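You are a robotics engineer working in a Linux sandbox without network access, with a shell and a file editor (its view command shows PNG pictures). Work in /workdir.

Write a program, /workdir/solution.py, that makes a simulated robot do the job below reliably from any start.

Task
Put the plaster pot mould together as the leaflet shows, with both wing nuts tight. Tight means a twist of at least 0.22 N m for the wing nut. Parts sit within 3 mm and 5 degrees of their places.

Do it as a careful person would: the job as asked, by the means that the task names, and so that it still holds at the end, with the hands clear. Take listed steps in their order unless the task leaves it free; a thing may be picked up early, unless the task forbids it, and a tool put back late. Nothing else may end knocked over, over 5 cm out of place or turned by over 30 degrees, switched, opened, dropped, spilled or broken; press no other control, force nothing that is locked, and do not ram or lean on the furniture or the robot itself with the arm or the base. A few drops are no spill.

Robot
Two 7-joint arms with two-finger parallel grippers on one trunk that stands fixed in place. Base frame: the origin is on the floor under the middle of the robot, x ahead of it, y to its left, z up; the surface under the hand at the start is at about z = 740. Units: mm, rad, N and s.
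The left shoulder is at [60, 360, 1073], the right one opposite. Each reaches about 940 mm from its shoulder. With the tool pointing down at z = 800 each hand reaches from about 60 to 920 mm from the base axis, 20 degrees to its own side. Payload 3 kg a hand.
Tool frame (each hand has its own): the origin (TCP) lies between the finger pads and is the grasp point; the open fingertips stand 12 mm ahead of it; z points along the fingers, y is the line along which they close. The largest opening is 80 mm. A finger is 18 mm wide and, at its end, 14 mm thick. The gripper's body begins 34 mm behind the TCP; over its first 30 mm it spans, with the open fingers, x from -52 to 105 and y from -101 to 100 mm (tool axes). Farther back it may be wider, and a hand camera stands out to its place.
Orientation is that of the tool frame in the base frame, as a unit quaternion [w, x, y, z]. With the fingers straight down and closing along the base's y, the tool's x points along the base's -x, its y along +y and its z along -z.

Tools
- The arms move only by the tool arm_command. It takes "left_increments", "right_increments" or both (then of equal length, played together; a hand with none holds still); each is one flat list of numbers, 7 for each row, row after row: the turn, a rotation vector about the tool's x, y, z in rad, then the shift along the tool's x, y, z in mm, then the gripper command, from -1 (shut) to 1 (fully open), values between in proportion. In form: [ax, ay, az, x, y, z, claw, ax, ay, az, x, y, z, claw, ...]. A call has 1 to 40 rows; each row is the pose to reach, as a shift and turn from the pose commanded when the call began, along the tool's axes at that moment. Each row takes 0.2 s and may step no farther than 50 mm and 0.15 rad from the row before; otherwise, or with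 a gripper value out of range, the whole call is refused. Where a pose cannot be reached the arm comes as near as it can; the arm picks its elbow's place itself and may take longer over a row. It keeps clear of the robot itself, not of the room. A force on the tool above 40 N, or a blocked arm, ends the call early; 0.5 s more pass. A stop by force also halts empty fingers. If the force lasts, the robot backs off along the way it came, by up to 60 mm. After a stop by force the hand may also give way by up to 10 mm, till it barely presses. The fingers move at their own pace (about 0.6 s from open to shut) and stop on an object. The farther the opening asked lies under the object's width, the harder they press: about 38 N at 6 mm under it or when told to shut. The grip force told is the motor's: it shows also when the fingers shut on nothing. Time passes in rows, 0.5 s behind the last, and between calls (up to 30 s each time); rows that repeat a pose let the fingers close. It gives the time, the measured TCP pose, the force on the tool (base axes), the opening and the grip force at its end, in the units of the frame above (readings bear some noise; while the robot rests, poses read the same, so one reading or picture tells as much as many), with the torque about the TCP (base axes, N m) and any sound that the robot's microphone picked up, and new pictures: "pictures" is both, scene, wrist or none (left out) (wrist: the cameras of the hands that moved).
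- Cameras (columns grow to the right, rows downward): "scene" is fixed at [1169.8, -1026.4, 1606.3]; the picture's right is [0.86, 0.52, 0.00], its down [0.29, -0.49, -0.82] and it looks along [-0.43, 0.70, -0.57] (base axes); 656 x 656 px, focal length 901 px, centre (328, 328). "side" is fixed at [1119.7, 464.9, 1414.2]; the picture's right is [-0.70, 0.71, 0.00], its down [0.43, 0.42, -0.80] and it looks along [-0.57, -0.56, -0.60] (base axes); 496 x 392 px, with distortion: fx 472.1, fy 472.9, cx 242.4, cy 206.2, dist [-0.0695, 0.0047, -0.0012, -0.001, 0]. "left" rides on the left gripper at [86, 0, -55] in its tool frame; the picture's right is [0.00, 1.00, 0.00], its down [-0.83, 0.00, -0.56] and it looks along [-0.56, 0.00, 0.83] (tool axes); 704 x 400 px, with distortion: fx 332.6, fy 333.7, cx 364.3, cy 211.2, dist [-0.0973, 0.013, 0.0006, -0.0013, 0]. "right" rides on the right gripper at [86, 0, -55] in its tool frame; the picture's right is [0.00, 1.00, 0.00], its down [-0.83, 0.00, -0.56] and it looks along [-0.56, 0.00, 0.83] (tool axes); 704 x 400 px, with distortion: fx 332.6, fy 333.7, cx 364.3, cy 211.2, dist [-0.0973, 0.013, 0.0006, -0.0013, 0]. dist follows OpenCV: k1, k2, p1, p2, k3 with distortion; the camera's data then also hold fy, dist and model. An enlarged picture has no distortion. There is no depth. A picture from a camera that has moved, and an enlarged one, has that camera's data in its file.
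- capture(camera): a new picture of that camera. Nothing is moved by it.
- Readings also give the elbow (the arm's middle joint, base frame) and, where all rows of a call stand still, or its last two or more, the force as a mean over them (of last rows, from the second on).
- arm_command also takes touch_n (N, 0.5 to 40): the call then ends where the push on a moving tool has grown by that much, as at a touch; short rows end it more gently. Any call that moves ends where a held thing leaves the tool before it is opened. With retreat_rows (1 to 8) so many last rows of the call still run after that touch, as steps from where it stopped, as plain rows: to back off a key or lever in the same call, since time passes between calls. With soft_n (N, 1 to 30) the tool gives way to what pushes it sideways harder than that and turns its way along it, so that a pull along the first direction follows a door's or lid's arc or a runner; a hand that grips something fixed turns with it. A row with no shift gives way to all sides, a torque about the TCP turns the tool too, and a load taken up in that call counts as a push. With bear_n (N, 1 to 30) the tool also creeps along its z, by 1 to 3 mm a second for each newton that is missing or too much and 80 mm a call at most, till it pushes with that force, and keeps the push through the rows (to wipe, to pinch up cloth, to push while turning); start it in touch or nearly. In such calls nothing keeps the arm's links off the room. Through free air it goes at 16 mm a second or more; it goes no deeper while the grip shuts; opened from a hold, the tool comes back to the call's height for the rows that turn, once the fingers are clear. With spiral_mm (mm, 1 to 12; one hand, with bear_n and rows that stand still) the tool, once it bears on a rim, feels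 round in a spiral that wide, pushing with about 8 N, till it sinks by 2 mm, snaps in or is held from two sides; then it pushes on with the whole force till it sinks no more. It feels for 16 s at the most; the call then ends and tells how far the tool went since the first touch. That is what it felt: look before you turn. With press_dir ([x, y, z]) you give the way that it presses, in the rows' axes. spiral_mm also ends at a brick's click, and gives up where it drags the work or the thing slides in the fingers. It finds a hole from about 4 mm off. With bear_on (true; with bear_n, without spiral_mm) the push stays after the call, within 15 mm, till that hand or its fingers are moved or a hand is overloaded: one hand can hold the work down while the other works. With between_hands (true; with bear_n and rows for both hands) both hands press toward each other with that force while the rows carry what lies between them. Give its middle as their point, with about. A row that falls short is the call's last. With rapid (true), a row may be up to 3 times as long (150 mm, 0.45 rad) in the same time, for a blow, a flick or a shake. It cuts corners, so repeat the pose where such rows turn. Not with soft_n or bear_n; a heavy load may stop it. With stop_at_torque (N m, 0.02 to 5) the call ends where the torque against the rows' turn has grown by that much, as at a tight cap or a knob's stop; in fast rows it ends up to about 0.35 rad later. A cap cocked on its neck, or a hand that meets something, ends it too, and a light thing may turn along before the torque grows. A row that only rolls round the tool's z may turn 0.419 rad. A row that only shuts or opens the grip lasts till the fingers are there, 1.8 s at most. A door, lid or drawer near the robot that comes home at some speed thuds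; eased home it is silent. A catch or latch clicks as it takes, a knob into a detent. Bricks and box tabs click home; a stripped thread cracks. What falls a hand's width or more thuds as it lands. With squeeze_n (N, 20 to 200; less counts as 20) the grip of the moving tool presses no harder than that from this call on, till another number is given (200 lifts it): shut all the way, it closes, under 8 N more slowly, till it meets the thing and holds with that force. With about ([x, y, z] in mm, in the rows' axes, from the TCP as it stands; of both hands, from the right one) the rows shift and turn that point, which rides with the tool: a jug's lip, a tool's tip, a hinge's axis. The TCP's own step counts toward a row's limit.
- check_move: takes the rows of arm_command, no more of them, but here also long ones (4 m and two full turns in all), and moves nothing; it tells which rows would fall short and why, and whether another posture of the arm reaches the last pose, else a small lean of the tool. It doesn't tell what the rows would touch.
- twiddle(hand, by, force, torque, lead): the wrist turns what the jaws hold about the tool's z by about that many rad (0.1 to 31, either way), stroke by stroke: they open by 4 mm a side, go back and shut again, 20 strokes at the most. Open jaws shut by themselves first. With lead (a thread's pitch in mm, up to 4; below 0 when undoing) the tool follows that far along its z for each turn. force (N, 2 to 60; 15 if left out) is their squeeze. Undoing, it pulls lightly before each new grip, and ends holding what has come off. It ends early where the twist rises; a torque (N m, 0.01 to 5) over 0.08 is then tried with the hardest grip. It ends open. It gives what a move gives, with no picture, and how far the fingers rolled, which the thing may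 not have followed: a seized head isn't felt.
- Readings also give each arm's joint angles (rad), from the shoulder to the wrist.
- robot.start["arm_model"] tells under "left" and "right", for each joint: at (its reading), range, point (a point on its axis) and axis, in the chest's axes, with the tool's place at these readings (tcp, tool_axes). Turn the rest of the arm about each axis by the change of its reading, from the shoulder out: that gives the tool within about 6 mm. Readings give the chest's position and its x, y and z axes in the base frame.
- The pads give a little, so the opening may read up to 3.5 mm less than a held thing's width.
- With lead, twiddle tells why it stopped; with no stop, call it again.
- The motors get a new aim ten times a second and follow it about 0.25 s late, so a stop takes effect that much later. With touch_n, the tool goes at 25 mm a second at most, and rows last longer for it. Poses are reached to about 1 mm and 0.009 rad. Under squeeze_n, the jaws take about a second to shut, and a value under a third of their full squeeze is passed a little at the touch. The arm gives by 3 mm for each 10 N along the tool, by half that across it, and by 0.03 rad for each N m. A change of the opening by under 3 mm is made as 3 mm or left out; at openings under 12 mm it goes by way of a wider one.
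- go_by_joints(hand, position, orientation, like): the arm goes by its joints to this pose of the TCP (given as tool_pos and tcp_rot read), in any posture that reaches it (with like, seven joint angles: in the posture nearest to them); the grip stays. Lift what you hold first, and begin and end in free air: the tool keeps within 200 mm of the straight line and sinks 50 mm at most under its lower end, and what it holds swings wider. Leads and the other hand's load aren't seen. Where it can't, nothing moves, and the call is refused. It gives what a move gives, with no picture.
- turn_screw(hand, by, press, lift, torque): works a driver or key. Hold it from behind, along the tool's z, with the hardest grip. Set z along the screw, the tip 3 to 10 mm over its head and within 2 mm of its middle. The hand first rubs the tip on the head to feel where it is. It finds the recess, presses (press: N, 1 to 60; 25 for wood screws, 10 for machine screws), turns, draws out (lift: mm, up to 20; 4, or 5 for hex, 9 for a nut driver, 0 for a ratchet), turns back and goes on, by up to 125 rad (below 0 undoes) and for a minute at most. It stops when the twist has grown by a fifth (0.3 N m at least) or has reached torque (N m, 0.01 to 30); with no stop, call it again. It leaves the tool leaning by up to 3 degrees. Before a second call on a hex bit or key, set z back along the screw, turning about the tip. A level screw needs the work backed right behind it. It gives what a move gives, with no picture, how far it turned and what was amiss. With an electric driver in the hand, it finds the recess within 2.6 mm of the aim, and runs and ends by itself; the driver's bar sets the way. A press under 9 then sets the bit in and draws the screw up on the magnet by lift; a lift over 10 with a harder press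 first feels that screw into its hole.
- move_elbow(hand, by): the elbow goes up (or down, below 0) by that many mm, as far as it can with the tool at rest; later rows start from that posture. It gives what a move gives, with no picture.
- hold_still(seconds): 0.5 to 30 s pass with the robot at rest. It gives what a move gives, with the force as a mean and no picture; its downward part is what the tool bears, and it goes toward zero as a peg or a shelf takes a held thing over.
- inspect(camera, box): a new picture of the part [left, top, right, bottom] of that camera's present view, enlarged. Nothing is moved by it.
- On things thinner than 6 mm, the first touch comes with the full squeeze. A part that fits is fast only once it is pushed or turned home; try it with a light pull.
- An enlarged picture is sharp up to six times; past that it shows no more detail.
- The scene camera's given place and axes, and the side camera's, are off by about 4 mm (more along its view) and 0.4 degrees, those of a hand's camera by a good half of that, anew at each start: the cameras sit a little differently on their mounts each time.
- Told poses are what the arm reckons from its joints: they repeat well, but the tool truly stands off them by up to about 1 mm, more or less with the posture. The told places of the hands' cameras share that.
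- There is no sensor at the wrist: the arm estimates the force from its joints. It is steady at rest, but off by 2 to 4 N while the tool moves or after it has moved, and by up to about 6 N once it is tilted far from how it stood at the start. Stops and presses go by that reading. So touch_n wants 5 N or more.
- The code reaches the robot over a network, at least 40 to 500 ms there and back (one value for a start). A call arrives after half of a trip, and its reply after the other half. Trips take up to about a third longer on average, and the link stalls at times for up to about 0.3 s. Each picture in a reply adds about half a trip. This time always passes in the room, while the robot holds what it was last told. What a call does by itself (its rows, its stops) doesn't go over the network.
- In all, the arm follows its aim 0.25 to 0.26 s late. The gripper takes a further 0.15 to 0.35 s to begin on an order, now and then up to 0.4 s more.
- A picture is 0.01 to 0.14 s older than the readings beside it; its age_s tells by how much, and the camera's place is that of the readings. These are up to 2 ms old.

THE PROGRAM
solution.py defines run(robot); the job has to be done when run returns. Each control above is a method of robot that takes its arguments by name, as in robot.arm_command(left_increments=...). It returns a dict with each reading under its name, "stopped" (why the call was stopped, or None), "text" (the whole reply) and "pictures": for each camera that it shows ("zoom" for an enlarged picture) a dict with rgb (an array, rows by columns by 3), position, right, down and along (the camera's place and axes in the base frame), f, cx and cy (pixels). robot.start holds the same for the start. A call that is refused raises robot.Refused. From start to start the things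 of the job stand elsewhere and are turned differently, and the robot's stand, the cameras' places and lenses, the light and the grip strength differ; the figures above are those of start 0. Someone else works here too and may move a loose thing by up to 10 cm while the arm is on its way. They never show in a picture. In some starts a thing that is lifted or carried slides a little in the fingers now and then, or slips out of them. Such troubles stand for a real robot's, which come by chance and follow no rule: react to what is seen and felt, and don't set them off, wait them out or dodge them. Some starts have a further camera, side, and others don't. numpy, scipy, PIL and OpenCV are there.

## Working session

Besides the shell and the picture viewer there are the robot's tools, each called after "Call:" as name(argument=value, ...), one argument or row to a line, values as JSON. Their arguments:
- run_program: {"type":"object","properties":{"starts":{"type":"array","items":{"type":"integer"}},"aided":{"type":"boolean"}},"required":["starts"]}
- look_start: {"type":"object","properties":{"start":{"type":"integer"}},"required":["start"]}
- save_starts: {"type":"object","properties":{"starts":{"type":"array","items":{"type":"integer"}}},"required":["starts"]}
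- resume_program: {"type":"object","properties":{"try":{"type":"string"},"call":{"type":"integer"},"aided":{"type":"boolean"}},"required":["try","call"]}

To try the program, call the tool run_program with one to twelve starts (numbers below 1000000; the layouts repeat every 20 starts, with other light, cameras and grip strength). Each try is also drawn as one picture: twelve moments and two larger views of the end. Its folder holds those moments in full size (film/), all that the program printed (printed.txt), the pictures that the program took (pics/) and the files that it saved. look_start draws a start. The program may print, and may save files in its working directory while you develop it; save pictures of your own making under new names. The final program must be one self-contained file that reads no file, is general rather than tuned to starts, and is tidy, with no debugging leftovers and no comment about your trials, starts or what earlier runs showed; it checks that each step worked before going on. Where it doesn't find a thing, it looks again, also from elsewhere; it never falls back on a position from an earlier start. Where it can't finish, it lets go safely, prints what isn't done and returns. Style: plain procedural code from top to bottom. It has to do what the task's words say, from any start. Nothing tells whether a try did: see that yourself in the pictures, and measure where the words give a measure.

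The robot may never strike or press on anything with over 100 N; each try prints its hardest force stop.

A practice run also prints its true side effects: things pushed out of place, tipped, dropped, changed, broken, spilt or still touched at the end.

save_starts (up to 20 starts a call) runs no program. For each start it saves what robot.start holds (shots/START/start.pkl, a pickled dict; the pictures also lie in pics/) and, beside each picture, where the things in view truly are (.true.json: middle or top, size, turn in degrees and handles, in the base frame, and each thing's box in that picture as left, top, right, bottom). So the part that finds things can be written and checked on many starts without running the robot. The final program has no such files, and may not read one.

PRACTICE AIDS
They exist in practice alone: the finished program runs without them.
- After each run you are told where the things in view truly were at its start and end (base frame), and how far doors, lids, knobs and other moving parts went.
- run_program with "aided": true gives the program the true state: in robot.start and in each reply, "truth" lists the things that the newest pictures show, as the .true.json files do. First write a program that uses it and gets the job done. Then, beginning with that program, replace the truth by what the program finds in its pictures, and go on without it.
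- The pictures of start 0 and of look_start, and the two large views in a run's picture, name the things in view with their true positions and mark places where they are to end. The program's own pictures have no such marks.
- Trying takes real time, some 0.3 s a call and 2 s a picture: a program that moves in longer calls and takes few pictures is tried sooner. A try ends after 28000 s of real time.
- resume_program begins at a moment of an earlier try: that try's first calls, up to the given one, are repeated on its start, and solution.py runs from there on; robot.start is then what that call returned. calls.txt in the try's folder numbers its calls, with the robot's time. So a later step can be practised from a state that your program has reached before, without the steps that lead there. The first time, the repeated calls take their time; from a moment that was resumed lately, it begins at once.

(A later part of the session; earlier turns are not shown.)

```bash
cd /workdir && cat src/40_plan.py src/50_moves.py src/55_survey.py
```

```text
# ---------------------------------------------------------------- planning grips

FINGER_TIP, WING_SPAN = 12.3, 42.6

# Where the fingers may hold each kind: the point between them, the line along which they close, the width there,
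# how far the fingertips may reach past the point, and what speaks against the place.
HOLDS = {
    "foot": [((x, 0, 13), Y, 58, (4, 8), (x / 45) ** 2) for x in range(-45, 46, 15)]
            + [((k * 28, y, 11), Z, 22, (4, 8), 0.5) for k in BOTH for y in (-14, 0, 14)],
    "pin": [((0, 0, 21), Y, 12, (-1, 0, 3, 6), 0)],
    "side": [((0, 14.5, 34), Y, 29, (4, 8), 0)]
            + [((k * CAVITY_X, 21.75, 36), Y, 14.5, (4,), 1.5) for k in BOTH]
            + [((k * 49, 14.5, z), Y, 29, (4, 8), 2.0) for k in BOTH for z in (20, 32)]
            + [((k * 30, y, 23), Z, 46, (4, 8), 0.5) for k in BOTH for y in (12, 21)],
    "plate": [((x, 0, 6), Y, 58, (1, 3.8), (x / 25) ** 2) for x in range(-30, 31, 15)],
    "nut": [((0, 0, 5.5), Y, 19, (3.2,), 0), ((0, 0, 12.5), X, WING_SPAN, (1.5, 3.5, 5.5), 0.5),
            ((0, 0, 7.5), Z, 15, (-2, 1, 4), 3.0)],
}

# The turns from upright in which a part may be stood on the table between two grips,
# and the leans from which it rocks back upright when it is let go.
STANDS = {"foot": [0 * X, Y * QUARTER], "pin": [0 * X, Y * QUARTER], "side": [0 * X, Y * QUARTER, -Y * QUARTER],
          "plate": [0 * X], "nut": [0 * X, X * 1.69]}
ROCKS = {"nut": [X * 0.3, Y * 0.3, X * 0.55, Y * 0.55]}
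GOAL, START = -1, -2


def gap_between(model, points):
    near = points[((points > model["low"] - 3) & (points < model["high"] + 3)).all(1)]
    return distance_to(model, near).min(initial=3.0)


def grips_on(kind):
    """All tool poses, in a part's own frame, that hold it with the pads alone; with their widths and costs."""
    if kind not in cell["grips"]:
        model, grips = MODELS[kind], []
        for point, closing, width, bites, cost in HOLDS[kind]:
            for angle in np.arange(48) * np.pi / 24:
                along = turn(closing * angle)[:3, :3] @ (X if closing[2] else -Z)
                for way, bite in ((way, bite) for way in BOTH for bite in bites):
                    tool = shift(point - (FINGER_TIP - bite) * along)
                    tool[:3, :3] = np.column_stack([np.cross(way * closing, along), way * closing, along])
                    fingers = np.vstack([finger_points(tool[None], width + gap)[0] for gap in (1, 9)])
                    if gap_between(model, fingers) > 0 and gap_between(model, carry(tool, HAND["skin"])) > 2.9:
                        grips.append((tool, width, cost + 0.2 * (max(bites) - bite)))
        cell["grips"][kind] = [np.array(column) for column in zip(*grips)]
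    return cell["grips"][kind]


def spins_of(pose, count):
    return [pose @ turn(Z * 2 * np.pi * k / count) for k in range(count)]


def likenesses(kind, pose):
    """The poses in which a part can't be told from one in this pose."""
    if kind == "pin":
        level = np.arctan2(pose[2, 1], pose[2, 0])
        return spins_of(pose @ turn(Z * level), 24 if lean_of(pose) < 0.5 else 2)
    return spins_of(pose, 1 if kind == "side" else 2)


def standing(kind, turned, place, yaw):
    """The pose of a part that is turned from upright and stands with its middle over a place."""
    pose = turn(Z * yaw) @ turn(turned) @ shift(-MODELS[kind]["centre"])
    return shift(place - Z * carry(pose, MODELS[kind]["corners"])[:, 2].min()) @ pose


def levelled(kind, pose):
    """The nearest pose with the same middle in which a part could rest on level ground."""
    rests = [turn(rest) for rest in RESTS.get(kind, [0 * X])]
    turns = [turn_onto(like[:3, :3] @ rest[2, :3], Z) for like in likenesses(kind, pose) for rest in rests]
    return turn_about(carry(pose, MODELS[kind]["centre"]), min(turns, key=np.linalg.norm)) @ pose


def free_places(thing, maps):
    """Level places on the table or a board with room for a part and the hand round it, well spread out."""
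    kernel = np.ones((2 * int(MODELS[thing["kind"]]["radius"]) + 25,) * 2, np.uint8)
    highest, lowest = cv2.dilate(maps[0], kernel), cv2.erode(maps[0], kernel)
    room = ndimage.distance_transform_edt(maps[0] < TABLE + BOARD_TOP + 5)
    spots = np.mgrid[450:801:10, -420:421:10].reshape(2, -1).T
    cells = cells_under(spots)
    level = (highest[cells] - lowest[cells] < 1.5) & (highest[cells] < TABLE + BOARD_TOP + 3)
    worth = room[cells].clip(0, 110) - 0.25 * np.linalg.norm(spots - (middle_of(thing)[:2] + [600, 0]) / 2, axis=1)
    places = []
    for spot in np.column_stack([spots, maps[0][cells]])[level][np.argsort(-worth[level])]:
        if len(places) < 8 and all(np.linalg.norm(spot - place) > 90 for place in places):
            places.append(spot)
    return places


def stations_of(thing, goals, maps):
    """The poses in which a part may be taken up, let go on its way, and left for good.

    Each comes with what speaks against it, and with START, GOAL or the number of the pose that the part settles in.
    """
    kind = thing["kind"]
    stations = [(start, 12 * angle_between(pose, start), START)
                for pose in likenesses(kind, thing["pose"]) for start in (pose, levelled(kind, pose))]
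    for place in free_places(thing, maps):
        for yaw in np.arange(12) * np.pi / 6:
            upright = len(stations)
            for k, turned in enumerate(STANDS[kind] + ROCKS.get(kind, [])):
                stations.append((standing(kind, turned, place, yaw), 3.5 + 0.7 * k, upright + k * (k < len(STANDS[kind]))))
    return [np.array(column) for column in zip(*stations, *((goal, 0, GOAL) for goal in goals))]


def cheapest_way(costs, settled):
    """Up to three moves, each as hand, station, next station and grip, that take a part to a goal at least cost."""
    onward, stages, way = np.full(len(settled), np.inf), [], []
    for _ in range(3):
        leaving = costs + np.select([settled == START, settled == GOAL], [np.inf, 0], onward[settled])[:, None]
        taking = costs + leaving.min(1, keepdims=True)
        onward = taking.min((0, 2))
        stages.append((taking, leaving))
    station = np.where(settled == START, onward, np.inf).argmin()
    while station != GOAL and np.isfinite(onward[station]):
        taking, leaving = stages.pop()
        side, grip = np.unravel_index(taking[:, station].argmin(), taking[:, station].shape)
        way.append((side, station, leaving[side, :, grip].argmin(), grip))
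        station = settled[way[-1][2]]
    return way


def sight_blocked(hand, tools, point, maps):
    """For each tool pose whether something stands between the hand's camera and a point."""
    rays = np.linspace((tools @ cell["mount"][hand])[:, :3, 3], point, 50, axis=1)[:, :40]
    return gaps_under(rays, maps, (4,))[0] < 0


def plan_move(thing, goals):
    """The best move that takes a part to one of its goals, or on toward them; None if there is none."""
    maps = height_maps(without=thing)
    grips, widths, grip_costs = grips_on(thing["kind"])
    poses, drawbacks, settled = stations_of(thing, goals, maps)
    tools = poses[:, None] @ grips
    costs = np.array([effort_of(hand, tools.reshape(-1, 4, 4)).reshape(len(poses), -1) + 0.4 * (hand != cell["busy"])
                      for hand in HANDS]) + drawbacks[:, None] + grip_costs / 2
    if thing["kind"] == "nut":
        costs[:, -len(goals):, (grips[:, 2, 2] > -0.999) | (widths > 20)] = np.inf
    checked = set()
    while way := cheapest_way(costs, settled):
        unchecked = {(move[0], station) for move in way for station in move[1:3]} - checked
        checked |= unchecked
        for side, station in unchecked:
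            some = np.flatnonzero(np.isfinite(costs[side, station]))
            costs[side, station, some] += crowding_of(HANDS[side], tools[station, some], widths[some], maps)
            if thing["kind"] == "pin":
                costs[side, station, some] += 2 * sight_blocked(HANDS[side], tools[station, some], poses[station, :3, 3] + 15 * Z, maps)
        if not unchecked:
            side, start, end, grip = way[0]
            if not within_reach(HANDS[side], tools[[start], grip]):
                costs[side, start, grip] = np.inf
            elif not within_reach(HANDS[side], tools[[start, end], grip]):
                costs[side, end, grip] = np.inf
            else:
                return {"hand": HANDS[side], "start": poses[start], "end": poses[end], "grip": grips[grip],
                        "width": widths[grip], "final": len(way) == 1}
    return None


# ---------------------------------------------------------------- moving and looking

PARKED = {hand: shift([470, HANDED[hand] * 500, 1090]) @ DOWN for hand in HANDS}
SEEN = 0.3
LOOSE, STANDING = (5, 5, 3, 0.15, 0.15, 0.15), (8, 8, 0.7, 0.003, 0.003, 0.1)


def make_way(hand):
    """Parks the other hand, if that is the one at work."""
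    if cell["busy"] not in (hand, None):
        travel(cell["busy"], PARKED[cell["busy"]], 80)
        cell["busy"] = None


def raise_elbow(hand):
    """Brings the elbow back up if the arm has let it swing out."""
    drop = postures_for(hand, tool_pose(hand)[None])["elbow"][0, 2] - cell["readings"][hand + "_elbow"][2]
    if drop > 20:
        note("elbow", hand=hand, drop=drop, q=np.array(cell["readings"][hand + "_joint angles"]))
        call("move_elbow", hand=hand, by=float(drop))
        cell["aim"][hand] = tool_pose(hand)
        note("raised", hand=hand, q=np.array(cell["readings"][hand + "_joint angles"]), s=cell["readings"]["stopped"])


def travel(hand, goal, opening=None):
    """Takes a hand and its load to a pose, over everything on the table; the fingers open only once they are clear."""
    make_way(hand)
    cell["busy"] = hand
    raise_elbow(hand)
    before = cell["opening"][hand]
    opening = before if opening is None else opening
    load = carry(cell["grasp"], MODELS[cell["load"]["kind"]]["skin"]) if cell["load"] else None
    rise, onward = route(hand, aim_of(hand), goal, max(opening, opening_of(hand)), load, height_maps(cell["load"]))
    stopped = play(hand, rise + onward, [before] * len(rise) + [opening] * len(onward))
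    if stopped:
        cell["headroom"] = min(cell["headroom"] + 12, 40)
    if stopped or np.linalg.norm(tool_pose(hand)[:3, 3] - goal[:3, 3]) > 8:
        note("travel", hand=hand, goal=goal[:3, 3], stopped=stopped, q=np.array(cell["readings"][hand + "_joint angles"]))
        raise Setback(f"the {hand} hand didn't get where it was sent")
    raise_elbow(hand)


def viewpoints(point, distance, without=None, pitches=(-0.1, 0.2, 0.5)):
    """The hand best placed to look at a point, and two poses from which its camera sees it from different sides."""
    maps, all_maps = height_maps(without), height_maps()
    turns = np.array([turn(Z * yaw) @ DOWN @ turn(Y * pitch) for yaw in np.arange(12) * np.pi / 6 for pitch in pitches])
    pairs = []
    for hand in HANDS:
        cameras = turns @ cell["mount"][hand]
        sights = cameras[:, :3, 2]
        tools = turns.copy()
        tools[:, :3, 3] = point - cameras[:, :3, 3] - sights * distance
        lifts = lifts_for(hand, tools, 80, None, all_maps)
        tools[:, 2, 3] += lifts
        rays = point - sights[:, None] * np.linspace(30, distance, 60)[:, None]
        costs = effort_of(hand, tools) + lifts / 8 + 6 * (gaps_under(rays, maps, (4,))[0] < 0) + (hand != cell["busy"])
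        apart = np.arccos(np.clip(sights @ sights.T, -1, 1))
        rolls = rolls_for(hand, tools)
        both = costs[:, None] + costs + 12 * (0.75 - apart).clip(0) + 0.5 * np.abs(rolls[:, None] - rolls)
        first, second = np.unravel_index(both.argmin(), both.shape)
        pairs.append((both.min(), hand, [tools[first], tools[second]]))
    cost, hand, tools = min(pairs, key=lambda pair: pair[0])
    return hand, tools if np.isfinite(cost) else []


def middle_of(thing):
    return carry(thing["pose"], MODELS[thing["kind"]]["centre"])


def outline_of(thing):
    return carry(thing["pose"], MODELS[thing["kind"]]["corners"])


def neighbours_of(thing, things=None):
    """The models and poses of the things that may hide parts of this one."""
    return [(MODELS[other["kind"]], shift(-3 * Z * ("board" in other["kind"])) @ other["pose"])
            for other in (cell["things"] if things is None else things)
            if other is not thing and np.linalg.norm(middle_of(other) - middle_of(thing))
            < MODELS[other["kind"]]["radius"] + MODELS[thing["kind"]]["radius"] + 50]


def views_of(thing):
    """Two close views of a thing from different sides."""
    hand, tools = viewpoints(middle_of(thing), 150 + 1.3 * MODELS[thing["kind"]]["radius"], thing)
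    views = []
    for tool in tools:
        travel(hand, tool, 80)
        views.append(take_view(hand, outline_of(thing), margin=14))
    return [view for view in views if view]


def put_at(thing, pose):
    """Notes a thing's pose; if it belongs to the mould, the rest of the mould goes with it."""
    thing["pose"] = pose
    if "place" in thing:
        for member in cell["things"]:
            if "place" in member:
                member["pose"] = pose @ inverse(thing["place"]) @ member["place"]


def refit(thing, views, reach, spread, guesses=()):
    """Fits a thing to the views, from where it is thought to be and from the guesses. Tells whether they show it."""
    views = [view for view in views if view]
    fits = [fit(MODELS[thing["kind"]], pose, views, reach, neighbours_of(thing), spread)
            for pose in (thing["pose"], *guesses)]
    pose, quality = max(fits, key=lambda result: result[1] + 0.03 * (result is fits[0]))
    before = thing["pose"]
    if quality > SEEN:
        put_at(thing, pose)
    note("refit", thing, views, q=quality, by=pose[:3, 3] - before[:3, 3], all=np.array([f[1] for f in fits]))
    return quality > SEEN


def refit_mould(views, reach=3.5, moves=()):
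    """Fits the base and what sits on it to the views, also as if it had made these moves. Tells whether they show it."""
    base, views = cell["base"], [view for view in views if view]
    members = [thing for thing in cell["things"] if "place" in thing and thing["kind"] not in ("pin", "nut")]
    stage = tuple(thing["place"].tobytes() for thing in members)
    if stage not in cell["moulds"]:
        cell["moulds"][stage] = joined([(MODELS[thing["kind"]], thing["place"]) for thing in members])
    others = neighbours_of(base, [thing for thing in cell["things"] if not any(thing is member for member in members)])
    level = shift([*base["pose"][:2, 3], TABLE]) @ turn(Z * yaw_of(base["pose"]))
    fits = [fit(cell["moulds"][stage], move @ level, views, reach, others, (1.5, 1.5, 0.7, 0.003, 0.003, 0.012))
            for move in (np.eye(4), *moves)]
    pose, quality = max(fits, key=lambda result: result[1] + 0.03 * (result is fits[0]))
    note("mould", dict(base, pose=pose, model=cell["moulds"][stage], others=others), views, q=quality, by=pose[:3, 3] - base["pose"][:3, 3])
    if quality > SEEN:
        put_at(base, pose)
    return quality > SEEN


# ---------------------------------------------------------------- finding things

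SURVEY_ROWS = ((490, 0.44), (660, 0.35), (720, -0.05))
TILE = box((-0.72, 0.72), (-0.57, 0.24), (1,)) * 400
CREDIBLE, CLEARLY = 0.7, {"pin": 0.42, "nut": 0.45}


def survey_poses(hand, sideways):
    """Tool poses high above the hand's half of the table, in the order of a round trip."""
    return [shift([x, HANDED[hand] * y, 1060]) @ DOWN @ turn(Y * pitch)
            for y, rows in zip(sideways, (SURVEY_ROWS, SURVEY_ROWS[::-1])) for x, pitch in rows]


def tiles_from(hand, sideways):
    """Wide views of strips of the table that lie so far to the hand's side."""
    views = []
    for tool in survey_poses(hand, sideways):
        travel(hand, tool, 80)
        views.append(take_view(hand, carry(tool_pose(hand) @ cell["mount"][hand], TILE), margin=0))
    return views


def survey():
    """Calibrates the hand cameras and maps everything on the table."""
    views = []
    for hand in HANDS:
        for tool in survey_poses(hand, (420, 140))[1:]:
            travel(hand, tool, 80)
            if calibrate_camera(hand):
                break
        tiles = tiles_from(hand, (420, 140))
        cell["tint"][hand] = table_tint(tiles)
        views += tiles
    cell["clutter"][:] = TABLE
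    for kinds in (("rail board", "block board", "base", "plate", "leaflet", "foot", "side", "side"),
                  ("pin", "pin", "nut", "nut")):
        for kind in kinds:
            merit, pose = search(kind, views, cell["things"], tries=8 if kind in PLACES else 4)[0]
            if kind not in PLACES:
                pose[2, 3] = TABLE
            if kind in PLACES or kind == "base" or merit > CREDIBLE:
                cell["things"].append({"kind": kind, "pose": pose})
            note("survey", cell["things"][-1], merit=merit)
        map_clutter(views)
    cell["base"] = things_of("base")[0]
    cell["base"]["place"] = np.eye(4)


def things_of(kind):
    return [thing for thing in cell["things"] if thing["kind"] == kind]


def apart_from(thing):
    """The things that neither are this one nor go with it."""
    return [other for other in cell["things"] if other is not thing and not ("place" in thing and "place" in other)]


def jostled(model, poses, views, others):
    """The best fit from many turns of these poses, for a part that rests in none of the usual ways."""
    chance = np.random.default_rng(0)
    fits = [(pose, support(model, pose, views, others)) for pose in poses]
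    for angle in (0.5, 0.5, 0.4, 0.4, 0.3, 0.3, 0.2, 0.2):
        fits = sorted(fits, key=lambda result: -result[1])[:4]
        if fits[0][1] > 0.5:
            break
        fits += [fit(model, turn_about(carry(pose, model["centre"]), chance.normal(0, angle, 3)) @ pose, views, 4, others,
                     (5, 5, 5, 0.3, 0.3, 0.3)) for pose, _ in fits for _ in range(8)]
    return max(fits, key=lambda result: result[1])[0]


def borne_out(thing, pose, views):
    """Whether each of the views by itself clearly shows a thing in about this pose."""
    shown = min(fit(MODELS[thing["kind"]], pose, [view], 1.5, neighbours_of(thing), (1, 1, 1, 0.02, 0.02, 0.02))[1] for view in views)
    note("close", dict(thing, pose=pose), views, shown=shown)
    return shown > CLEARLY.get(thing["kind"], 0.55)


def look_closely(thing):
    """Measures a thing's pose from two sides. Tells whether it is there."""
    kind, model, views = thing["kind"], MODELS[thing["kind"]], views_of(thing)
    if len(views) < 2:
        return False
    if kind == "base":
        pose = max((fit(model, shift([x, y, 0]) @ thing["pose"], views, 8, neighbours_of(thing), STANDING)
                    for x in (0, -9, 9) for y in (0, -9, 9)), key=lambda result: result[1])[0]
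        if not borne_out(thing, pose, views):
            return False
    else:
        poses = [pose for _, pose in search(kind, views, apart_from(thing), middle_of(thing)[:2], (16, 16), tries=6)]
        pose = poses[0]
        if not borne_out(thing, pose, views):
            pose = jostled(model, poses, views, neighbours_of(thing))
            if not borne_out(thing, pose, views):
                return False
        gap = gaps_under(carry(pose, model["skin"]), {0: heights_of(apart_from(thing))}, (0,))[0]
        pose = shift(-Z * gap * (abs(gap) < 2.5)) @ pose
    put_at(thing, pose)
    return True


def lookouts(thing):
    """Sets of wide views, first of the strip where a thing last was, then twice of the whole table."""
    y = np.clip(middle_of(thing)[1], -450, 450)
    yield tiles_from(HANDS[int(y < 0)], (abs(y),)), (660, y), (380, 200)
    for sideways in ((420, 140), (290, 20)):
        yield [view for hand in HANDS for view in tiles_from(hand, sideways)], (660, 0), (380, 620)


def locate(thing):
    """Measures where a thing is; if it isn't where it was, looks for it from elsewhere."""
    before = thing["pose"]
    if look_closely(thing):
        return
    for views, around, within in lookouts(thing):
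        tried = []
        for merit, pose in search(thing["kind"], views, apart_from(thing), around, within):
            note("candidate", dict(thing, pose=pose), merit=merit)
            if merit > 0.8 * CREDIBLE and len(tried) < 3 and all(np.linalg.norm(pose[:3, 3] - place) > 25 for place in tried):
                tried.append(pose[:3, 3])
                put_at(thing, min(spins_of(pose, SPINS[thing["kind"]]), key=lambda spin: angle_between(spin, before)))
                if look_closely(thing):
                    return
    raise Unfinished(f"the {thing['kind']} is nowhere to be seen")
```

```bash
cd /workdir && cat src/58_handling.py src/60_nuts.py
```

```text
# ---------------------------------------------------------------- taking and placing

# How each kind comes to its place: two offsets from it at which the hand looks, and one from which it feels its way.
APPROACHES = {"foot": [(0, 0, 100), (0, 0, 14), (0, 0, 10)], "pin": [(0, 0, 85), (0, 0, 18), (0, 0, 14)],
              "side": [(0, 4, 75), (0, 4, 14), (0, 0.7, 7)], "plate": [(0, 60, 45), (0, 0, 30), (0, 0, 23)],
              "nut": [(0, 0, 35), (0, 0, 7), (0, 0, 3.5)]}


def way_out(tool):
    """The direction nearest to straight up in which the fingers slide off what is between them."""
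    return unit(Z - tool[:3, 1] * tool[2, 1])


def widest_opening(hand, tool, width, thing):
    """The opening, as generous as the things around allow, with which to come down on a part."""
    maps = height_maps(without=thing)
    slacks = [slack for slack in (10, 7, 4.5) if width + 2 * slack <= 80]
    crowding = [crowding_of(hand, tool[None], np.array([width]), maps, slack)[0] for slack in slacks]
    return width + 2 * slacks[int(np.argmin(crowding)) if np.isfinite(crowding[-1]) else -1]


def draw_off(hand, opening):
    """Opens the fingers so far and draws them off what they held."""
    cell["load"] = None
    set_opening(hand, opening)
    glide(hand, shift(way_out(aim_of(hand)) * 30) @ aim_of(hand), step=8, rest=0)


def let_go(hand):
    draw_off(hand, widest_opening(hand, tool_pose(hand), cell["move"]["width"], cell["load"]))


def take(part, move):
    """Grips a part as the move says and lifts it."""
    hand, width = move["hand"], move["width"]
    part["pose"] = min(likenesses(part["kind"], part["pose"]), key=lambda pose: angle_between(pose, move["start"]))
    tool = move["start"] @ move["grip"]
    grip, opening = inverse(part["pose"]) @ tool, widest_opening(hand, tool, width, part)
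    travel(hand, shift(way_out(tool) * 45) @ tool, opening)
    view = take_view(hand, outline_of(part), margin=8)
    height = part["pose"][2, 3]
    if view and not refit(part, [view], 3, (1, 1, 0.3, 0.005, 0.005, 0.02)):
        raise Setback(f"the {part['kind']} is no longer where it was")
    tool = shift(Z * (height - part["pose"][2, 3])) @ part["pose"] @ grip
    settle_at(hand, shift(way_out(tool) * 30) @ tool)
    # The tip of a lying nut's wing rests on the ground, so the fingertips have to go right down to that.
    deeper = 3.5 * (width == WING_SPAN)
    short = press_to(hand, shift(-Z * deeper) @ tool, step=4) - deeper
    if short < 2.5:
        set_opening(hand, 0)
    note("gripped", hand=hand, short=short, width=width)
    if short >= 2.5 or abs(opening_of(hand) - width + 1.5) > 3.5:
        draw_off(hand, opening)
        raise Setback(f"the fingers missed the {part['kind']}")
    cell.update(load=part, move=move, grasp=inverse(tool_pose(hand)) @ part["pose"])
    glide(hand, shift(Z * 20) @ aim_of(hand), step=7, rest=0)


def tool_for(pose):
    """Where the tool must be for the held part to have this pose."""
    return pose @ inverse(cell["grasp"])


def measure_load(hand, view):
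    """Sees how the part lies in the hand, where it may have turned or slid. Tells whether the view shows it."""
    part, tool = cell["load"], tool_pose(hand)
    guesses = [tool @ shift(Z * slide) @ turn(Y * pivot) @ inverse(cell["move"]["grip"])
               for slide in (0, 5, 10) for pivot in (-0.25, 0, 0.25)]
    if part["kind"] == "nut":
        guesses += [part["pose"] @ turn(Z * k * 0.45) for k in BOTH]
    shown = refit(part, [view], 4, (2, 2, 2, 0.05, 0.05, 0.05), guesses)
    cell["grasp"] = inverse(tool) @ part["pose"]
    return shown


def set_down(hand, pose):
    """Stands the held part on the table in this pose."""
    travel(hand, tool_for(shift(Z * 25) @ pose))
    if measure_load(hand, take_view(hand, outline_of(cell["load"]), margin=12)):
        settle_at(hand, tool_for(shift(Z * 8) @ pose))
    short = press_to(hand, tool_for(shift(-Z * 3) @ pose), force=6, step=2)
    note("down", cell["load"], hand=hand, short=short)
    let_go(hand)


def bring_over(hand, place, first=False):
    """Brings the held part over its place, high up at first and then close, and sees part and mould in one picture."""
    part = cell["load"]
    offset = APPROACHES[part["kind"]][0 if first else 1]
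    (travel if first else settle_at)(hand, tool_for(cell["base"]["pose"] @ place @ shift(offset)))
    around = carry(cell["base"]["pose"] @ place, box((-25, 25), (-25, 25), (-8, 0)))
    view = take_view(hand, np.vstack([outline_of(part), around]), margin=10)
    if not measure_load(hand, view) and first:
        raise Setback(f"the {part['kind']} isn't to be seen in the fingers")
    if not refit_mould([view], 4 if first else 2) and first:
        raise Setback("the mould is no longer where it was")


def lower_into(hand, place):
    """Lowers the held part into its place till it touches. Gives how far above its place it then is."""
    part, pose = cell["load"], cell["base"]["pose"] @ place
    settle_at(hand, tool_for(pose @ shift(APPROACHES[part["kind"]][2])))
    press_to(hand, tool_for(shift(-Z * 1.5) @ pose), step=2.5)
    note("touch", hand=hand, off=part["pose"][:3, 3] - pose[:3, 3])
    return part["pose"][2, 3] - pose[2, 3]


def seat(hand, place):
    """Puts the held part into its place on the base, feeling for the way in if it catches."""
    part = cell["load"]
    bring_over(hand, place, first=True)
    for attempt in range(3):
        bring_over(hand, place)
        high = lower_into(hand, place)
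        if attempt and high > 1.7:
            before = tool_pose(hand)
            play(hand, [aim_of(hand)] * 2, bear_n=8, spiral_mm=3, press_dir=[float(n) for n in -before[2, :3]])
            high -= before[2, 3] - tool_pose(hand)[2, 3]
            note("spiral", hand=hand, high=high)
        if high < 1.7:
            return
        glide(hand, shift(Z * max(APPROACHES[part["kind"]][1][2] - high, 3)) @ aim_of(hand), step=5)
    raise Setback(f"the {part['kind']} doesn't go into its place")


def misplacement(part, place):
    """How far a part is from a place on the base, as a share of what is still right."""
    there = cell["base"]["pose"] @ place
    apart = np.linalg.norm(middle_of(part) - carry(there, MODELS[part["kind"]]["centre"]))
    turned = lean_of(part["pose"]) if part["kind"] == "pin" else angle_between(part["pose"], there)
    return max(apart / 2.2, turned / 0.07)


def sits_right(part, place):
    """Looks whether a part that was let go sits in its place; if so, it belongs to the mould from now on."""
    views = views_of(part)
    shown = refit(part, views, 3, (2, 2, 2, 0.03, 0.03, 0.03))
    refit_mould(views)
    note("sits", part, off=(inverse(cell["base"]["pose"] @ place) @ part["pose"])[:3, 3], share=misplacement(part, place))
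    if shown and misplacement(part, place) < 1:
        part.update(place=place, pose=cell["base"]["pose"] @ place)
    return "place" in part


# ---------------------------------------------------------------- the wing nuts

PITCH, THREAD_START, NUT_GRIP = 1.25, 7.5, 14.8

# The twist to tighten to, in N m; it is well over the 0.22 asked for, because the arm only estimates it.
FIRM = 0.32

# A nut is spun by its wings with the fingers loosely round its boss, so that the arm can't drag the mould. It is
# tightened with them shut on its boss, since loose fingers snap back under load. For each of these grips: how far
# from square the hand takes it, and how far from square the fingers meet the wings; the opening asked, and expected.
SPINNING = {"lead": 0.25, "bearing": 0.77, "asked": 24.0, "width": 24.0}
CLAMPING = {"lead": 0.5, "bearing": 0.5, "asked": 0.0, "width": 17.0}
WINGS_FREE = 56.0

# The openings by which a nut is let go; opened at once, the pads would flick it off the stud.
EASING = (15.5, 19.0, SPINNING["asked"])


def height_of(nut):
    """How high a nut on its stud is above the plate."""
    return nut["place"][2, 3] - NUT_LEVEL


def note_on_stud(nut, pose):
    """Takes a nut's height and turn from a pose, and the rest from its stud."""
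    seen = inverse(cell["base"]["pose"]) @ pose
    nut["place"] = shift([np.sign(seen[0, 3]) * STUD_X, 0, seen[2, 3]]) @ turn(Z * yaw_of(seen))
    nut["pose"] = cell["base"]["pose"] @ nut["place"]


def found_on_stud(nut, views):
    """Fits a nut on its stud to views, if need be at any height and turn. Tells whether they show it there."""
    views, stud = [view for view in views if view], shift(-Z * height_of(nut)) @ nut["pose"]
    expected = [nut["pose"] @ turn(Z * lag) for lag in (0, -0.25, 0.25)]
    anyhow = [stud @ shift(Z * height) @ turn(Z * k * np.pi / 12) for height in (1, 4, 7, 10) for k in range(12)]
    fits = []
    for guesses in (expected, anyhow):
        fits += [fit(MODELS["nut"], guess, views, 2.5, spread=(0.3, 0.3, 2, 0.01, 0.01, 0.15)) for guess in guesses]
        pose, quality = max(fits, key=lambda result: result[1])
        if quality > 0.5:
            break
    note("nut", dict(nut, pose=pose), views, q=quality, n=len(fits), high=pose[2, 3] - stud[2, 3],
         off=pose[:2, 3] - nut["pose"][:2, 3], lag=wrapped(yaw_of(pose) - yaw_of(nut["pose"]), np.pi))
    if quality < 0.4 or np.linalg.norm(pose[:2, 3] - stud[:2, 3]) > 2.5:
        return False
    note_on_stud(nut, pose)
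    return True


def see_nut(hand, nut):
    """Measures the height and the turn of a nut on its stud, and where the mould now stands."""
    view = take_view(hand, carry(nut["pose"], box((-36, 36), (-36, 36), (-8, 22))))
    if not refit_mould([view], moves=[turn_about(nut["pose"][:3, 3], -Z * spin) for spin in (0.05, 0.1, 0.17, 0.25)]):
        raise Setback("the mould is no longer where it was")
    if not found_on_stud(nut, [view]):
        raise Setback("a wing nut isn't to be seen on its stud")
    # The mould follows the fingers, so they keep to one axis rather than to each new sighting.
    if "axis" not in nut or np.linalg.norm(nut["axis"] - nut["pose"][:2, 3]) > 2.5:
        nut["axis"] = nut["pose"][:2, 3].copy()


def room_to_turn(hand, tools, way=1):
    """About how far the wrist can turn a nut on (way 1) or back (way -1) from each of these tool poses."""
    return way * HANDED[hand] * rolls_for(hand, tools) + 2.5


def stroke_start(hand, nut, grip, way=1):
    """The tool pose across a nut's boss, a little short of its wings, from which the wrist has room for half a turn."""
    level = nut["pose"][2, 3] + NUT_GRIP - min(height_of(nut), 0)
    tools = [shift([*nut.get("axis", nut["pose"][:2, 3]), level]) @ turn(Z * yaw) @ DOWN
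             for yaw in yaw_of(nut["pose"]) - way * grip["lead"] + np.array([0, np.pi])]
    return tools[np.abs(room_to_turn(hand, tools, way) - 3.8).argmin()]


def regrip(hand, nut, grip, way=1):
    """Opens the fingers clear of a nut's wings, turns back round it and takes this grip on its boss."""
    start = stroke_start(hand, nut, grip, way)
    back = np.subtract(*room_to_turn(hand, [aim_of(hand), start]))
    poses = [aim_of(hand)] * 2 + [*straight(aim_of(hand), start @ turn(-Z * back)), *rolled(start @ turn(-Z * back), back), start]
    stopped = play(hand, poses + [start] * 2, [WINGS_FREE] * len(poses) + [grip["asked"]] * 2)
    if stopped or abs(opening_of(hand) - grip["width"]) > 4:
        note("regrip", hand=hand)
        raise Setback("the fingers missed the wing nut")


def turn_nut(hand, nut, grip, angle, step, **options):
    """Turns a nut that is in this grip on, or back, by so much at most. Gives the reason for a stop, if there was one."""
    way, start = np.sign(angle), yaw_of(tool_pose(hand) @ DOWN)
    slack = max(grip["bearing"] + way * wrapped(start - yaw_of(nut["pose"]), np.pi), 0)
    roll = min(abs(angle) + slack, room_to_turn(hand, [tool_pose(hand)], way)[0])
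    stopped = play(hand, rolled(aim_of(hand), way * roll, step), **options)
    turned = way * max(roll / 2 + wrapped(way * (start - yaw_of(tool_pose(hand) @ DOWN)) - roll / 2) - slack, 0)
    note_on_stud(nut, shift(-Z * PITCH * turned / (2 * np.pi)) @ nut["pose"] @ turn(-Z * turned))
    note("stroke", hand=hand, turned=turned, high=height_of(nut), s=stopped and stopped[-40:], e=tool_pose(hand)[:2, 3] - nut["axis"])
    return stopped


def twist_let_go(hand):
    """Opens the fingers and gives the twist that they bore; while the arm rests, the error of its estimate stays the same."""
    loaded = cell["readings"][hand + "_wrist_torque"][2]
    set_opening(hand, WINGS_FREE)
    return loaded - cell["readings"][hand + "_wrist_torque"][2]


def start_thread(hand, place):
    """Lets the held nut slide onto the tip of a stud between loose fingers, and gives it its first turn."""
    nut, spins = cell["load"], spins_of(place, 24)
    place = spins[np.abs(room_to_turn(hand, [tool_for(cell["base"]["pose"] @ spin) for spin in spins]) - 4.7).argmin()]
    bring_over(hand, place, first=True)
    for _ in range(3):
        bring_over(hand, place)
        if np.linalg.norm((nut["pose"] - cell["base"]["pose"] @ place)[:2, 3]) < 0.8:
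            break
    settle_at(hand, tool_for(cell["base"]["pose"] @ place @ shift(APPROACHES["nut"][2])))
    note("drop", nut, hand=hand, off=(nut["pose"] - cell["base"]["pose"] @ place)[:3, 3])
    cell["load"], nut["hand"] = None, hand
    for opening in EASING:
        set_opening(hand, opening)
    note_on_stud(nut, cell["base"]["pose"] @ place)
    nut["axis"] = nut["pose"][:2, 3].copy()
    turn_nut(hand, nut, SPINNING, 1.0, 0.12)
    turn_nut(hand, nut, SPINNING, 3.0, 0.25)


def run_down(nut, leave=0.6):
    """Turns a nut down its stud till it is so high above the plate, and sees that it follows."""
    hand, stalls = nut["hand"], 0
    see_nut(hand, nut)
    while height_of(nut) > leave + 0.15:
        before = height_of(nut)
        for _ in range(1 if before > 6 else 3):
            left = (height_of(nut) - leave) / PITCH * 2 * np.pi
            if left > 0.5:
                regrip(hand, nut, SPINNING)
                if turn_nut(hand, nut, SPINNING, min(left, np.pi), 0.4):
                    raise Setback("a wing nut jams on its stud")
        expected = height_of(nut)
        see_nut(hand, nut)
        stalls = stalls + 1 if height_of(nut) - expected > max(0.45, 0.6 * (before - expected)) else 0
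        if stalls > 2:
            raise Setback("a wing nut doesn't run down its stud")


def reach_nut(nut, grip):
    """Brings the open fingers down round a nut on its stud."""
    hand = nut["hand"]
    nut.pop("axis", None)
    travel(hand, shift(Z * 28) @ stroke_start(hand, nut, grip), WINGS_FREE)
    see_nut(hand, nut)
    settle_at(hand, shift(Z * 22) @ stroke_start(hand, nut, grip))
    if press_to(hand, stroke_start(hand, nut, grip), step=5) > 2.5:
        raise Setback("the fingers don't get round the wing nut")
    del nut["axis"]


def tighten(nut, undo=0.0):
    """Turns a nut on till it resists firmly, and back again by undo. Gives how far it turned on."""
    hand, turned, near = nut["hand"], 0.0, True
    reach_nut(nut, CLAMPING)
    try:
        see_nut(hand, nut)
        for _ in range(30):
            regrip(hand, nut, CLAMPING)
            before, heading = yaw_of(nut["place"]), yaw_of(cell["base"]["pose"])
            angle, limit = (0.2, 2.5 * FIRM) if near else (0.8, 0.8 * FIRM)
            stopped = turn_nut(hand, nut, CLAMPING, angle, 0.04, stop_at_torque=limit)
            twist = twist_let_go(hand)
            see_nut(hand, nut)
            gained, spun = wrapped(before - yaw_of(nut["place"]), np.pi), wrapped(heading - yaw_of(cell["base"]["pose"]))
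            turned, near = turned + gained, stopped or twist > FIRM / 3 or gained < angle - 0.07
            note("tighten", hand=hand, stop=bool(stopped), twist=twist, turned=turned, spun=spun)
            if twist > FIRM or spun > 0.05:
                break
        else:
            raise Setback("a wing nut doesn't get tight")
        if undo:
            regrip(hand, nut, CLAMPING, -1)
            turn_nut(hand, nut, CLAMPING, -undo, 0.1)
            see_nut(hand, nut)
        return turned
    finally:
        draw_off(hand, WINGS_FREE)
```

```bash
cd /workdir && cat src/90_main.py; cat exp_common.py
```

```text
# ---------------------------------------------------------------- the job

STACK = ("foot", "pin", "side", "plate")
NUT_REACH = 775.0


def draw_base_near():
    """Slides the base along its length by its near stud, if the far one is at the end of both arms' reach."""
    base = cell["base"]
    studs = sorted((carry(base["pose"], [k * STUD_X, 0, STUD_TOP - 14]) for k in BOTH), key=lambda stud: stud[0])
    maps, way = height_maps(without=base), unit(studs[0] - studs[1])
    rim = carry(base["pose"], MODELS["base"]["skin"])
    pulls = [pull for pull in range(0, 43, 3) if not pull or gaps_under(rim + pull * way, maps, (7,))[0] > -1]
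    pull = min(pulls, key=lambda pull: max(NUT_REACH, min(np.linalg.norm((studs[1] + pull * way - shoulder)[:2])
                                                          for shoulder in SHOULDERS.values())))
    if pull < 9:
        return
    tools = np.array([shift(studs[0]) @ turn(Z * (yaw_of(base["pose"]) + k * QUARTER)) @ DOWN for k in range(4)])
    costs = np.array([effort_of(hand, tools) + crowding_of(hand, tools, np.full(4, 8), maps, 12)
                      + crowding_of(hand, shift(pull * way) @ tools, np.full(4, 8), maps, 12) for hand in HANDS])
    side, best = np.unravel_index(costs.argmin(), costs.shape)
    hand, tool = HANDS[side], tools[best]
    travel(hand, shift(Z * 45) @ tool, 32)
    if press_to(hand, tool, step=5) < 2.5:
        set_opening(hand, 0)
        note("stud", hand=hand, pull=pull)
        if opening_of(hand) > 4:
            start = tool_pose(hand)
            glide(hand, shift(pull * way) @ start, step=4, touch_n=25)
            put_at(base, tool_pose(hand) @ inverse(start) @ base["pose"])
    draw_off(hand, 32)
    locate(base)


def free_goals(kind):
    """The places on the base that still lack a part of this kind, in each turn in which it may sit there."""
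    taken = [carry(part["place"], MODELS[kind]["centre"])[:2] for part in things_of(kind) if "place" in part]
    free = [place for place in PLACES[kind]
            if all(np.linalg.norm(carry(place, MODELS[kind]["centre"])[:2] - spot) > 10 for spot in taken)]
    if kind == "nut":
        return [like for place in free for like in spins_of(shift(Z * THREAD_START) @ place, 24)]
    return [like for place in free for like in likenesses(kind, place)]


def recover():
    """After a setback: puts a part that is still held back where it came from, and measures the mould anew."""
    hand = cell["busy"]
    if cell["load"]:
        glide(hand, shift(Z * 15) @ aim_of(hand), step=3, touch_n=15)
        set_down(hand, cell["move"]["start"])
    locate(cell["base"])


def persist(step, *arguments):
    """Does a step, again and again with a recovery after each setback, till it tells that it is done."""
    troubled = False
    for _ in range(10):
        try:
            checkpoint(step, arguments)
            if troubled:
                recover()
                troubled = False
            if step(*arguments):
                return
        except (Setback, cell["robot"].Refused) as setback:
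            print(f"Trying again: {setback}.")
            troubled = True
    raise Unfinished("it went wrong too often")


def advance(part):
    """Moves a part once, to its place or on toward it. Tells whether it now is in its place."""
    locate(part)
    places = free_goals(part["kind"])
    there = min(places, key=lambda place: misplacement(part, place))
    if part["kind"] != "nut" and misplacement(part, there) < 1.5 and sits_right(part, there):
        return True
    move = plan_move(part, [cell["base"]["pose"] @ place for place in places])
    if not move:
        raise Setback(f"there is no way to grip the {part['kind']}")
    note("plan " + xdesc(move))
    hand, place = move["hand"], inverse(cell["base"]["pose"]) @ move["end"]
    part.setdefault("home", move["start"])
    take(part, move)
    if not move["final"]:
        set_down(hand, move["end"])
        return False
    if part["kind"] == "nut":
        start_thread(hand, place)
        return True
    seat(hand, place)
    let_go(hand)
    return sits_right(part, place)


def on_base(part):
    return (np.abs(carry(inverse(cell["base"]["pose"]), middle_of(part))[:2]) < MODELS["base"]["high"][:2]).all()


def put_aside(part):
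    """Moves a part once, off the mould to a free place on the table. Tells whether it was off already."""
    part.pop("place", None)
    locate(part)
    if not on_base(part):
        return True
    goals = [standing(part["kind"], 0 * X, place, yaw)
             for place in free_places(part, height_maps(part)) for yaw in np.arange(12) * np.pi / 6]
    move = plan_move(part, goals or [part["home"]])
    if not move:
        raise Setback(f"there is no way to take the {part['kind']} off")
    note("aside " + xdesc(move))
    take(part, move)
    set_down(move["hand"], move["end"])
    return False


def check_mould():
    """Looks from above whether the pins and the topmost parts are still in place; if not, they count as loose again."""
    base = cell["base"]
    seated = [part for kind in STACK for part in things_of(kind) if "place" in part]
    doubtful = [part for part in seated if part["kind"] in ("pin", seated[-1]["kind"])]
    for distance in (200, 240):
        hand, tools = viewpoints(carry(base["pose"], Z * 60), distance, pitches=(0.55,))
        for tool in tools:
            travel(hand, tool, 80)
            refit_mould([take_view(hand, outline_of(base))])
            doubtful = [part for part in doubtful if not borne_out(part, part["pose"], [take_view(hand, outline_of(part), 14)])]
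            if not doubtful:
                return True
        locate(base)
    for part in doubtful:
        print(f"A {part['kind']} has left its place.")
        del part["place"]
    return True


def stack_up():
    """Puts on the parts that go under the nuts, in order; the later ones come off again if one leaves its place."""
    for _ in range(12):
        lacking = [kind for kind in STACK for part in things_of(kind) if "place" not in part]
        if not lacking:
            return
        for kind in STACK[:STACK.index(lacking[0]):-1]:
            for part in filter(on_base, things_of(kind)):
                persist(put_aside, part)
        for part in things_of(lacking[0]):
            if "place" not in part:
                persist(advance, part)
        persist(check_mould)
    raise Unfinished("the parts don't stay in their places")


def screw_on(nut):
    """Puts a nut on a stud and runs it down to just above the plate. Tells whether it is there."""
    if "place" in nut and not found_on_stud(nut, views_of(nut)):
        del nut["place"]
    if "place" in nut:
        reach_nut(nut, SPINNING)
    elif not advance(nut):
        return False
    try:
        run_down(nut)
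    finally:
        draw_off(nut["hand"], WINGS_FREE)
    return True


def tighten_both():
    """Tightens the nuts in turn till one turns no further. Each levers the plate against the other, so one is eased at first."""
    first, second = things_of("nut")
    tighten(second, undo=1.4)
    tighten(first)
    return any(tighten(nut) < 0.3 for nut in [second, first] * 3)


def retire():
    """Lets go of whatever is held where it can't fall, and takes the hand away."""
    hand = cell["busy"]
    for step in (lambda: cell["load"] and set_down(hand, cell["move"]["start"]),
                 lambda: cell["load"] and let_go(hand),
                 lambda: hand and travel(hand, PARKED[hand], 80)):
        try:
            step()
        except (Setback, cell["robot"].Refused) as setback:
            print(f"While clearing the hands: {setback}.")


def run(robot):
    cell.update(robot=robot, readings=dict(robot.start), opening={hand: 80 for hand in HANDS}, busy="right", load=None,
                things=[], grips={}, moulds={}, tint={}, clutter=np.full(MAP_SIZE, 1015, np.float32), headroom=16)
    cell.update(mount={hand: told_mount(hand) for hand in HANDS}, aim={hand: tool_pose(hand) for hand in HANDS})
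    tight = False
    try:
        survey()
        locate(cell["base"])
        draw_base_near()
        stack_up()
        for nut in things_of("nut"):
            persist(screw_on, nut)
        persist(tighten_both)
        tight = True
        persist(check_mould)
    except (Unfinished, Setback, robot.Refused) as trouble:
        print(f"Stopped, because {trouble}.")
    retire()
    left = [f"putting on a {kind}" for kind in PLACES for _ in PLACES[kind][sum("place" in part for part in things_of(kind)):]]
    left += ["tightening the wing nuts"] * (not tight)
    print(f"Not done: {', '.join(left)}." if left else "The mould is put together and both wing nuts are tight.")


import pickle,time
np.set_printoptions(precision=2,suppress=True,linewidth=150)
NAMES={'mould base':'base','plaster foot piece':'foot','drain pin':'pin','plaster side piece':'side','pouring plate':'plate','wing nut':'nut'}
def xinit(robot):
    cell.update(robot=robot,readings=dict(robot.start),opening={h:80 for h in HANDS})
    cell['mount']={h:told_mount(h) for h in HANDS}; cell['truth0']=robot.start.get('truth')
def xtruth(kind):
    out=[]
    for t in cell['truth0']:
        if NAMES.get(t['name'])==kind:
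            out.append(shift(t['centre'])@turn(Z*np.radians(t['yaw']))@shift(-MODELS[kind]['centre']))
    return out
def lookpose(hand,p,dist,R):
    c=R@cell['mount'][hand]; return shift(np.array(p)-c[:3,3]-c[:3,2]*dist)@R
def xsave(name,view,items=()):
    im=view['rgb'].copy()
    for m,T in items:
        for p in edges_in_view(m,T,view,[o for o in items if o[1] is not T],most=1500)[1]: cv2.circle(im,(int(round(p[0]*16)),int(round(p[1]*16))),8,(255,0,0),-1,cv2.LINE_AA,4)
    cv2.imwrite(name+'.png',im[...,::-1])
    pickle.dump({k:v for k,v in view.items() if k!='smooth'},open(name+'.pkl','wb'))
def xlook(hand,kind,T,name,reach=4,others=(),**kw):
    m=MODELS[kind]; v=take_view(hand,carry(T,m['corners']),margin=8)
    T2,q=fit(m,T,[v],reach,others,**kw); xsave(name,v,[(m,T2)]); print(name,'q %.2f'%q,T2[:3,3],'lean %.1f'%np.degrees(lean_of(T2)),'yaw %.1f'%np.degrees(np.arctan2(T2[1,0],T2[0,0]))); return T2
def st(hand,msg=''):
    r=cell['readings']; print(msg,'p',np.array(r[hand+'_tool_pos']),'F',force_on(hand),'Tz',r[hand+'_wrist_torque'][2],'gap',opening_of(hand),'gf',r[hand+'_grip_force'],r['stopped'] or '', {k:v for k,v in r.items() if 'sound' in k or 'heard' in k})
def xthings(truth):
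    things=[]; cell['clutter']=np.full(MAP_SIZE,TABLE,np.float32)
    for t in truth:
        k=NAMES.get(t['name']) or {'leaflet':'leaflet'}.get(t['name'])
        if t['name']=='ware board': k='block board' if t['size'][0]<210 else 'rail board'
        if t['name']=='tea towel':
            i,j=(np.array(t['centre'][:2])-MAP_CORNER).astype(int); cell['clutter'][i-100:i+100,j-80:j+80]=798
        if k:
            R=turn(Z*np.radians(t['yaw']))@turn(X*np.radians(t['tilt'] if t['tilt']>20 else 0))
            things.append({'kind':k,'pose':shift(t['centre'])@R@shift(-MODELS[k]['centre'])})
    cell['things']=things; cell.setdefault('grips',{})
def xdesc(m):
    a,b=m['start']@m['grip'],m['end']@m['grip']; L=lambda T:np.degrees(np.arccos(np.clip(-T[2,2],-1,1)))*np.sign(T[2,0]+1e-9)
    return '%s w%.0f g%s pitch %.0f>%.0f roll %.1f>%.1f %s %s lean %.0f'%(m['hand'][0],m['width'],m['grip'][:3,3].round(),L(a),L(b),*rolls_for(m['hand'],[a,b]),'FINAL' if m['final'] else 'stop',m['end'][:3,3].round(),np.degrees(lean_of(m['end'])))
def note(what,thing=None,views=(),**kw):
    n=cell['n']=cell.get('n',0)+1; s='%d t%.0f %s'%(n,cell['readings'].get('t',0),what)
    if thing:
        T=thing['pose']; s+=' %s %s yaw %.1f lean %.1f'%(thing['kind'],T[:3,3],np.degrees(np.arctan2(T[1,0],T[0,0])),np.degrees(lean_of(T)))
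        for k,v in enumerate(views):
            if v: xsave('n%03d_%d_%s'%(n,k,thing['kind']),v,[(thing.get('model') or MODELS[thing['kind']],T)],thing['others'] if 'others' in thing else neighbours_of(thing))
    h=kw.pop('hand',None)
    if h: r=cell['readings']; s+=' p %s F %s Tz %.2f gap %.1f'%(np.array(r[h+'_tool_pos']),force_on(h),r[h+'_wrist_torque'][2],opening_of(h))
    s=' '.join(' '.join([s,*['%s %s'%(k,np.round(v,2) if isinstance(v,(float,np.floating,np.ndarray)) else v) for k,v in kw.items()]]).split()); open('log.txt','a').write(s+'\n')
def xsave(name,view,items=(),others=()):
    im=view['rgb'].copy()
    for m,T in items:
        for p in edges_in_view(m,T,view,others,most=1500)[1]: cv2.circle(im,(int(round(p[0]*16)),int(round(p[1]*16))),8,(255,0,0),-1,cv2.LINE_AA,4)
    cv2.imwrite(name+'.jpg',im[...,::-1])
    pickle.dump({**{k:v for k,v in view.items() if k not in('smooth','blinds','tint')},'blinds':[b[1] for b in view['blinds']],'pose':items[0][1] if items else None},open(name+'.pkl','wb'))
def xresume(robot):
    pics={h:robot.capture(camera=h) for h in (*HANDS,'scene')}
    robot.start.update(robot.hold_still(seconds=0.5)); robot.start['pictures']={h:pics[h]['pictures'][h] for h in HANDS}
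    xinit(robot); seen={}
    for p in pics.values():
        for t in p.get('truth',[]): seen[(t['name'],tuple(t['centre']))]=t
    xthings(list(seen.values())); cell.update(load=None,busy=None)
def xupdate(th):
    c=[t for t in call('capture',camera='scene')['truth'] if NAMES.get(t['name'])==th['kind']]
    t=min(c,key=lambda t:np.linalg.norm(t['centre']-middle_of(th)))
    th['pose']=shift(t['centre'])@turn(Z*np.radians(t['yaw']))@shift(-MODELS[th['kind']]['centre'])

_call=call
def call(control,**a):
    cell['calls']=cell.get('calls',0)+1
    r=_call(control,**a); R=cell['readings']
    if control=='inspect' and 'base' in cell: xwatch(r.get('truth') or [])
    if control not in('inspect','capture'):
        h=a.get('hand') or ('left' if 'left_increments' in a else 'right' if 'right_increments' in a else cell['busy'] or 'left')
        open('trace.txt','a').write('%d t%.1f %s %s n%d %s p%s q%s F%s T%s gap%.1f %s %s\n'%(cell['calls'],R['t'],control,h,len(a.get(h+'_increments',()))//7,{k:v for k,v in a.items() if 'incr' not in k and k!='hand'} or '',np.array(R[h+'_tool_pos']),np.array(R[h+'_joint angles']),force_on(h),np.array(R[h+'_wrist_torque']),opening_of(h),(r['stopped'] or '')[:150],{k:v for k,v in r.items() if 'sound' in k or 'heard' in k} or ''))
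    return r
_within=within_reach
def within_reach(hand,tools):
    ok=_within(hand,tools); cell['calls']+=1
    if not ok: note('unreachable %s %s'%(hand,tools[-1][:3,3]))
    return ok
_print=print
def print(*a,**k):
    _print(*a,**k)
    if 'robot' in cell: open('log.txt','a').write('>>> '+' '.join(map(str,a))+'\n')
def checkpoint(step,args):
    if cell['load']: return
    r=cell['robot'].hold_still(seconds=0.5) if 0 else None
    st={k:v for k,v in cell.items() if k not in('robot','readings','moulds','grips','clutter','things','base','watch')}
    st['things']=[{k:v for k,v in t.items() if k not in('mapped','cells','tops')} for t in cell['things']]; st['clutter']=cell['clutter'].astype(np.float16)
    st['lens']={h:{k:v for k,v in cell['robot'].start['pictures'][h].items()} for h in HANDS}
    note('checkpoint %s'%step.__name__,calls=cell['calls']); pickle.dump(st,open('state%03d.pkl'%cell['n'],'wb'))

def probe(hand):
    cell['probes']=cell.get('probes',0)+1
    if cell['probes']<3: return
    tz=lambda: cell['readings'][hand+'_wrist_torque'][2]; y0=yaw_of(tool_pose(hand)@DOWN); tr=[(0,tz())]
    for k in range(8):
        t=tool_pose(hand)@turn(Z*.012); play(hand,[t]*4); tr.append((y0-yaw_of(tool_pose(hand)@DOWN),tz()))
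        if tz()-tr[0][1]>.45: break
    note('probe '+' '.join('%.3f:%.2f'%x for x in tr))

def xwatch(truth):
    b=[t for t in truth if t['name']=='mould base']; seen=cell.setdefault('watch',{})
    B=cell['base']['pose']
    for t in truth:
        k=NAMES.get(t['name'])
        if not k: continue
        p=carry(inverse(B),t['centre'])
        if abs(p[0])<110 and abs(p[1])<40:
            key=k+('' if k in('base','foot','plate') else '%+d'%np.sign(p[1 if k=='side' else 0])); v=(*t['centre'],t['tilt'])
            if key not in seen or np.abs(np.subtract(v,seen[key])).max()>(1.5 if k!='nut' else 5):
                seen[key]=v; open('log.txt','a').write('   TRUE t%.0f %s %s rel %s\n'%(cell['readings']['t'],key,v,p.round(1)))
def xload(robot,f):
    st=pickle.load(open(f,'rb')); lens=st.pop('lens'); cell.update(st); cell.update(robot=robot,readings=dict(robot.start),grips={},moulds={},clutter=st['clutter'].astype(np.float32)); cell['base']=things_of('base')[0]
    robot.start['pictures']=lens; cell['readings'].update(robot.hold_still(seconds=.5))
```

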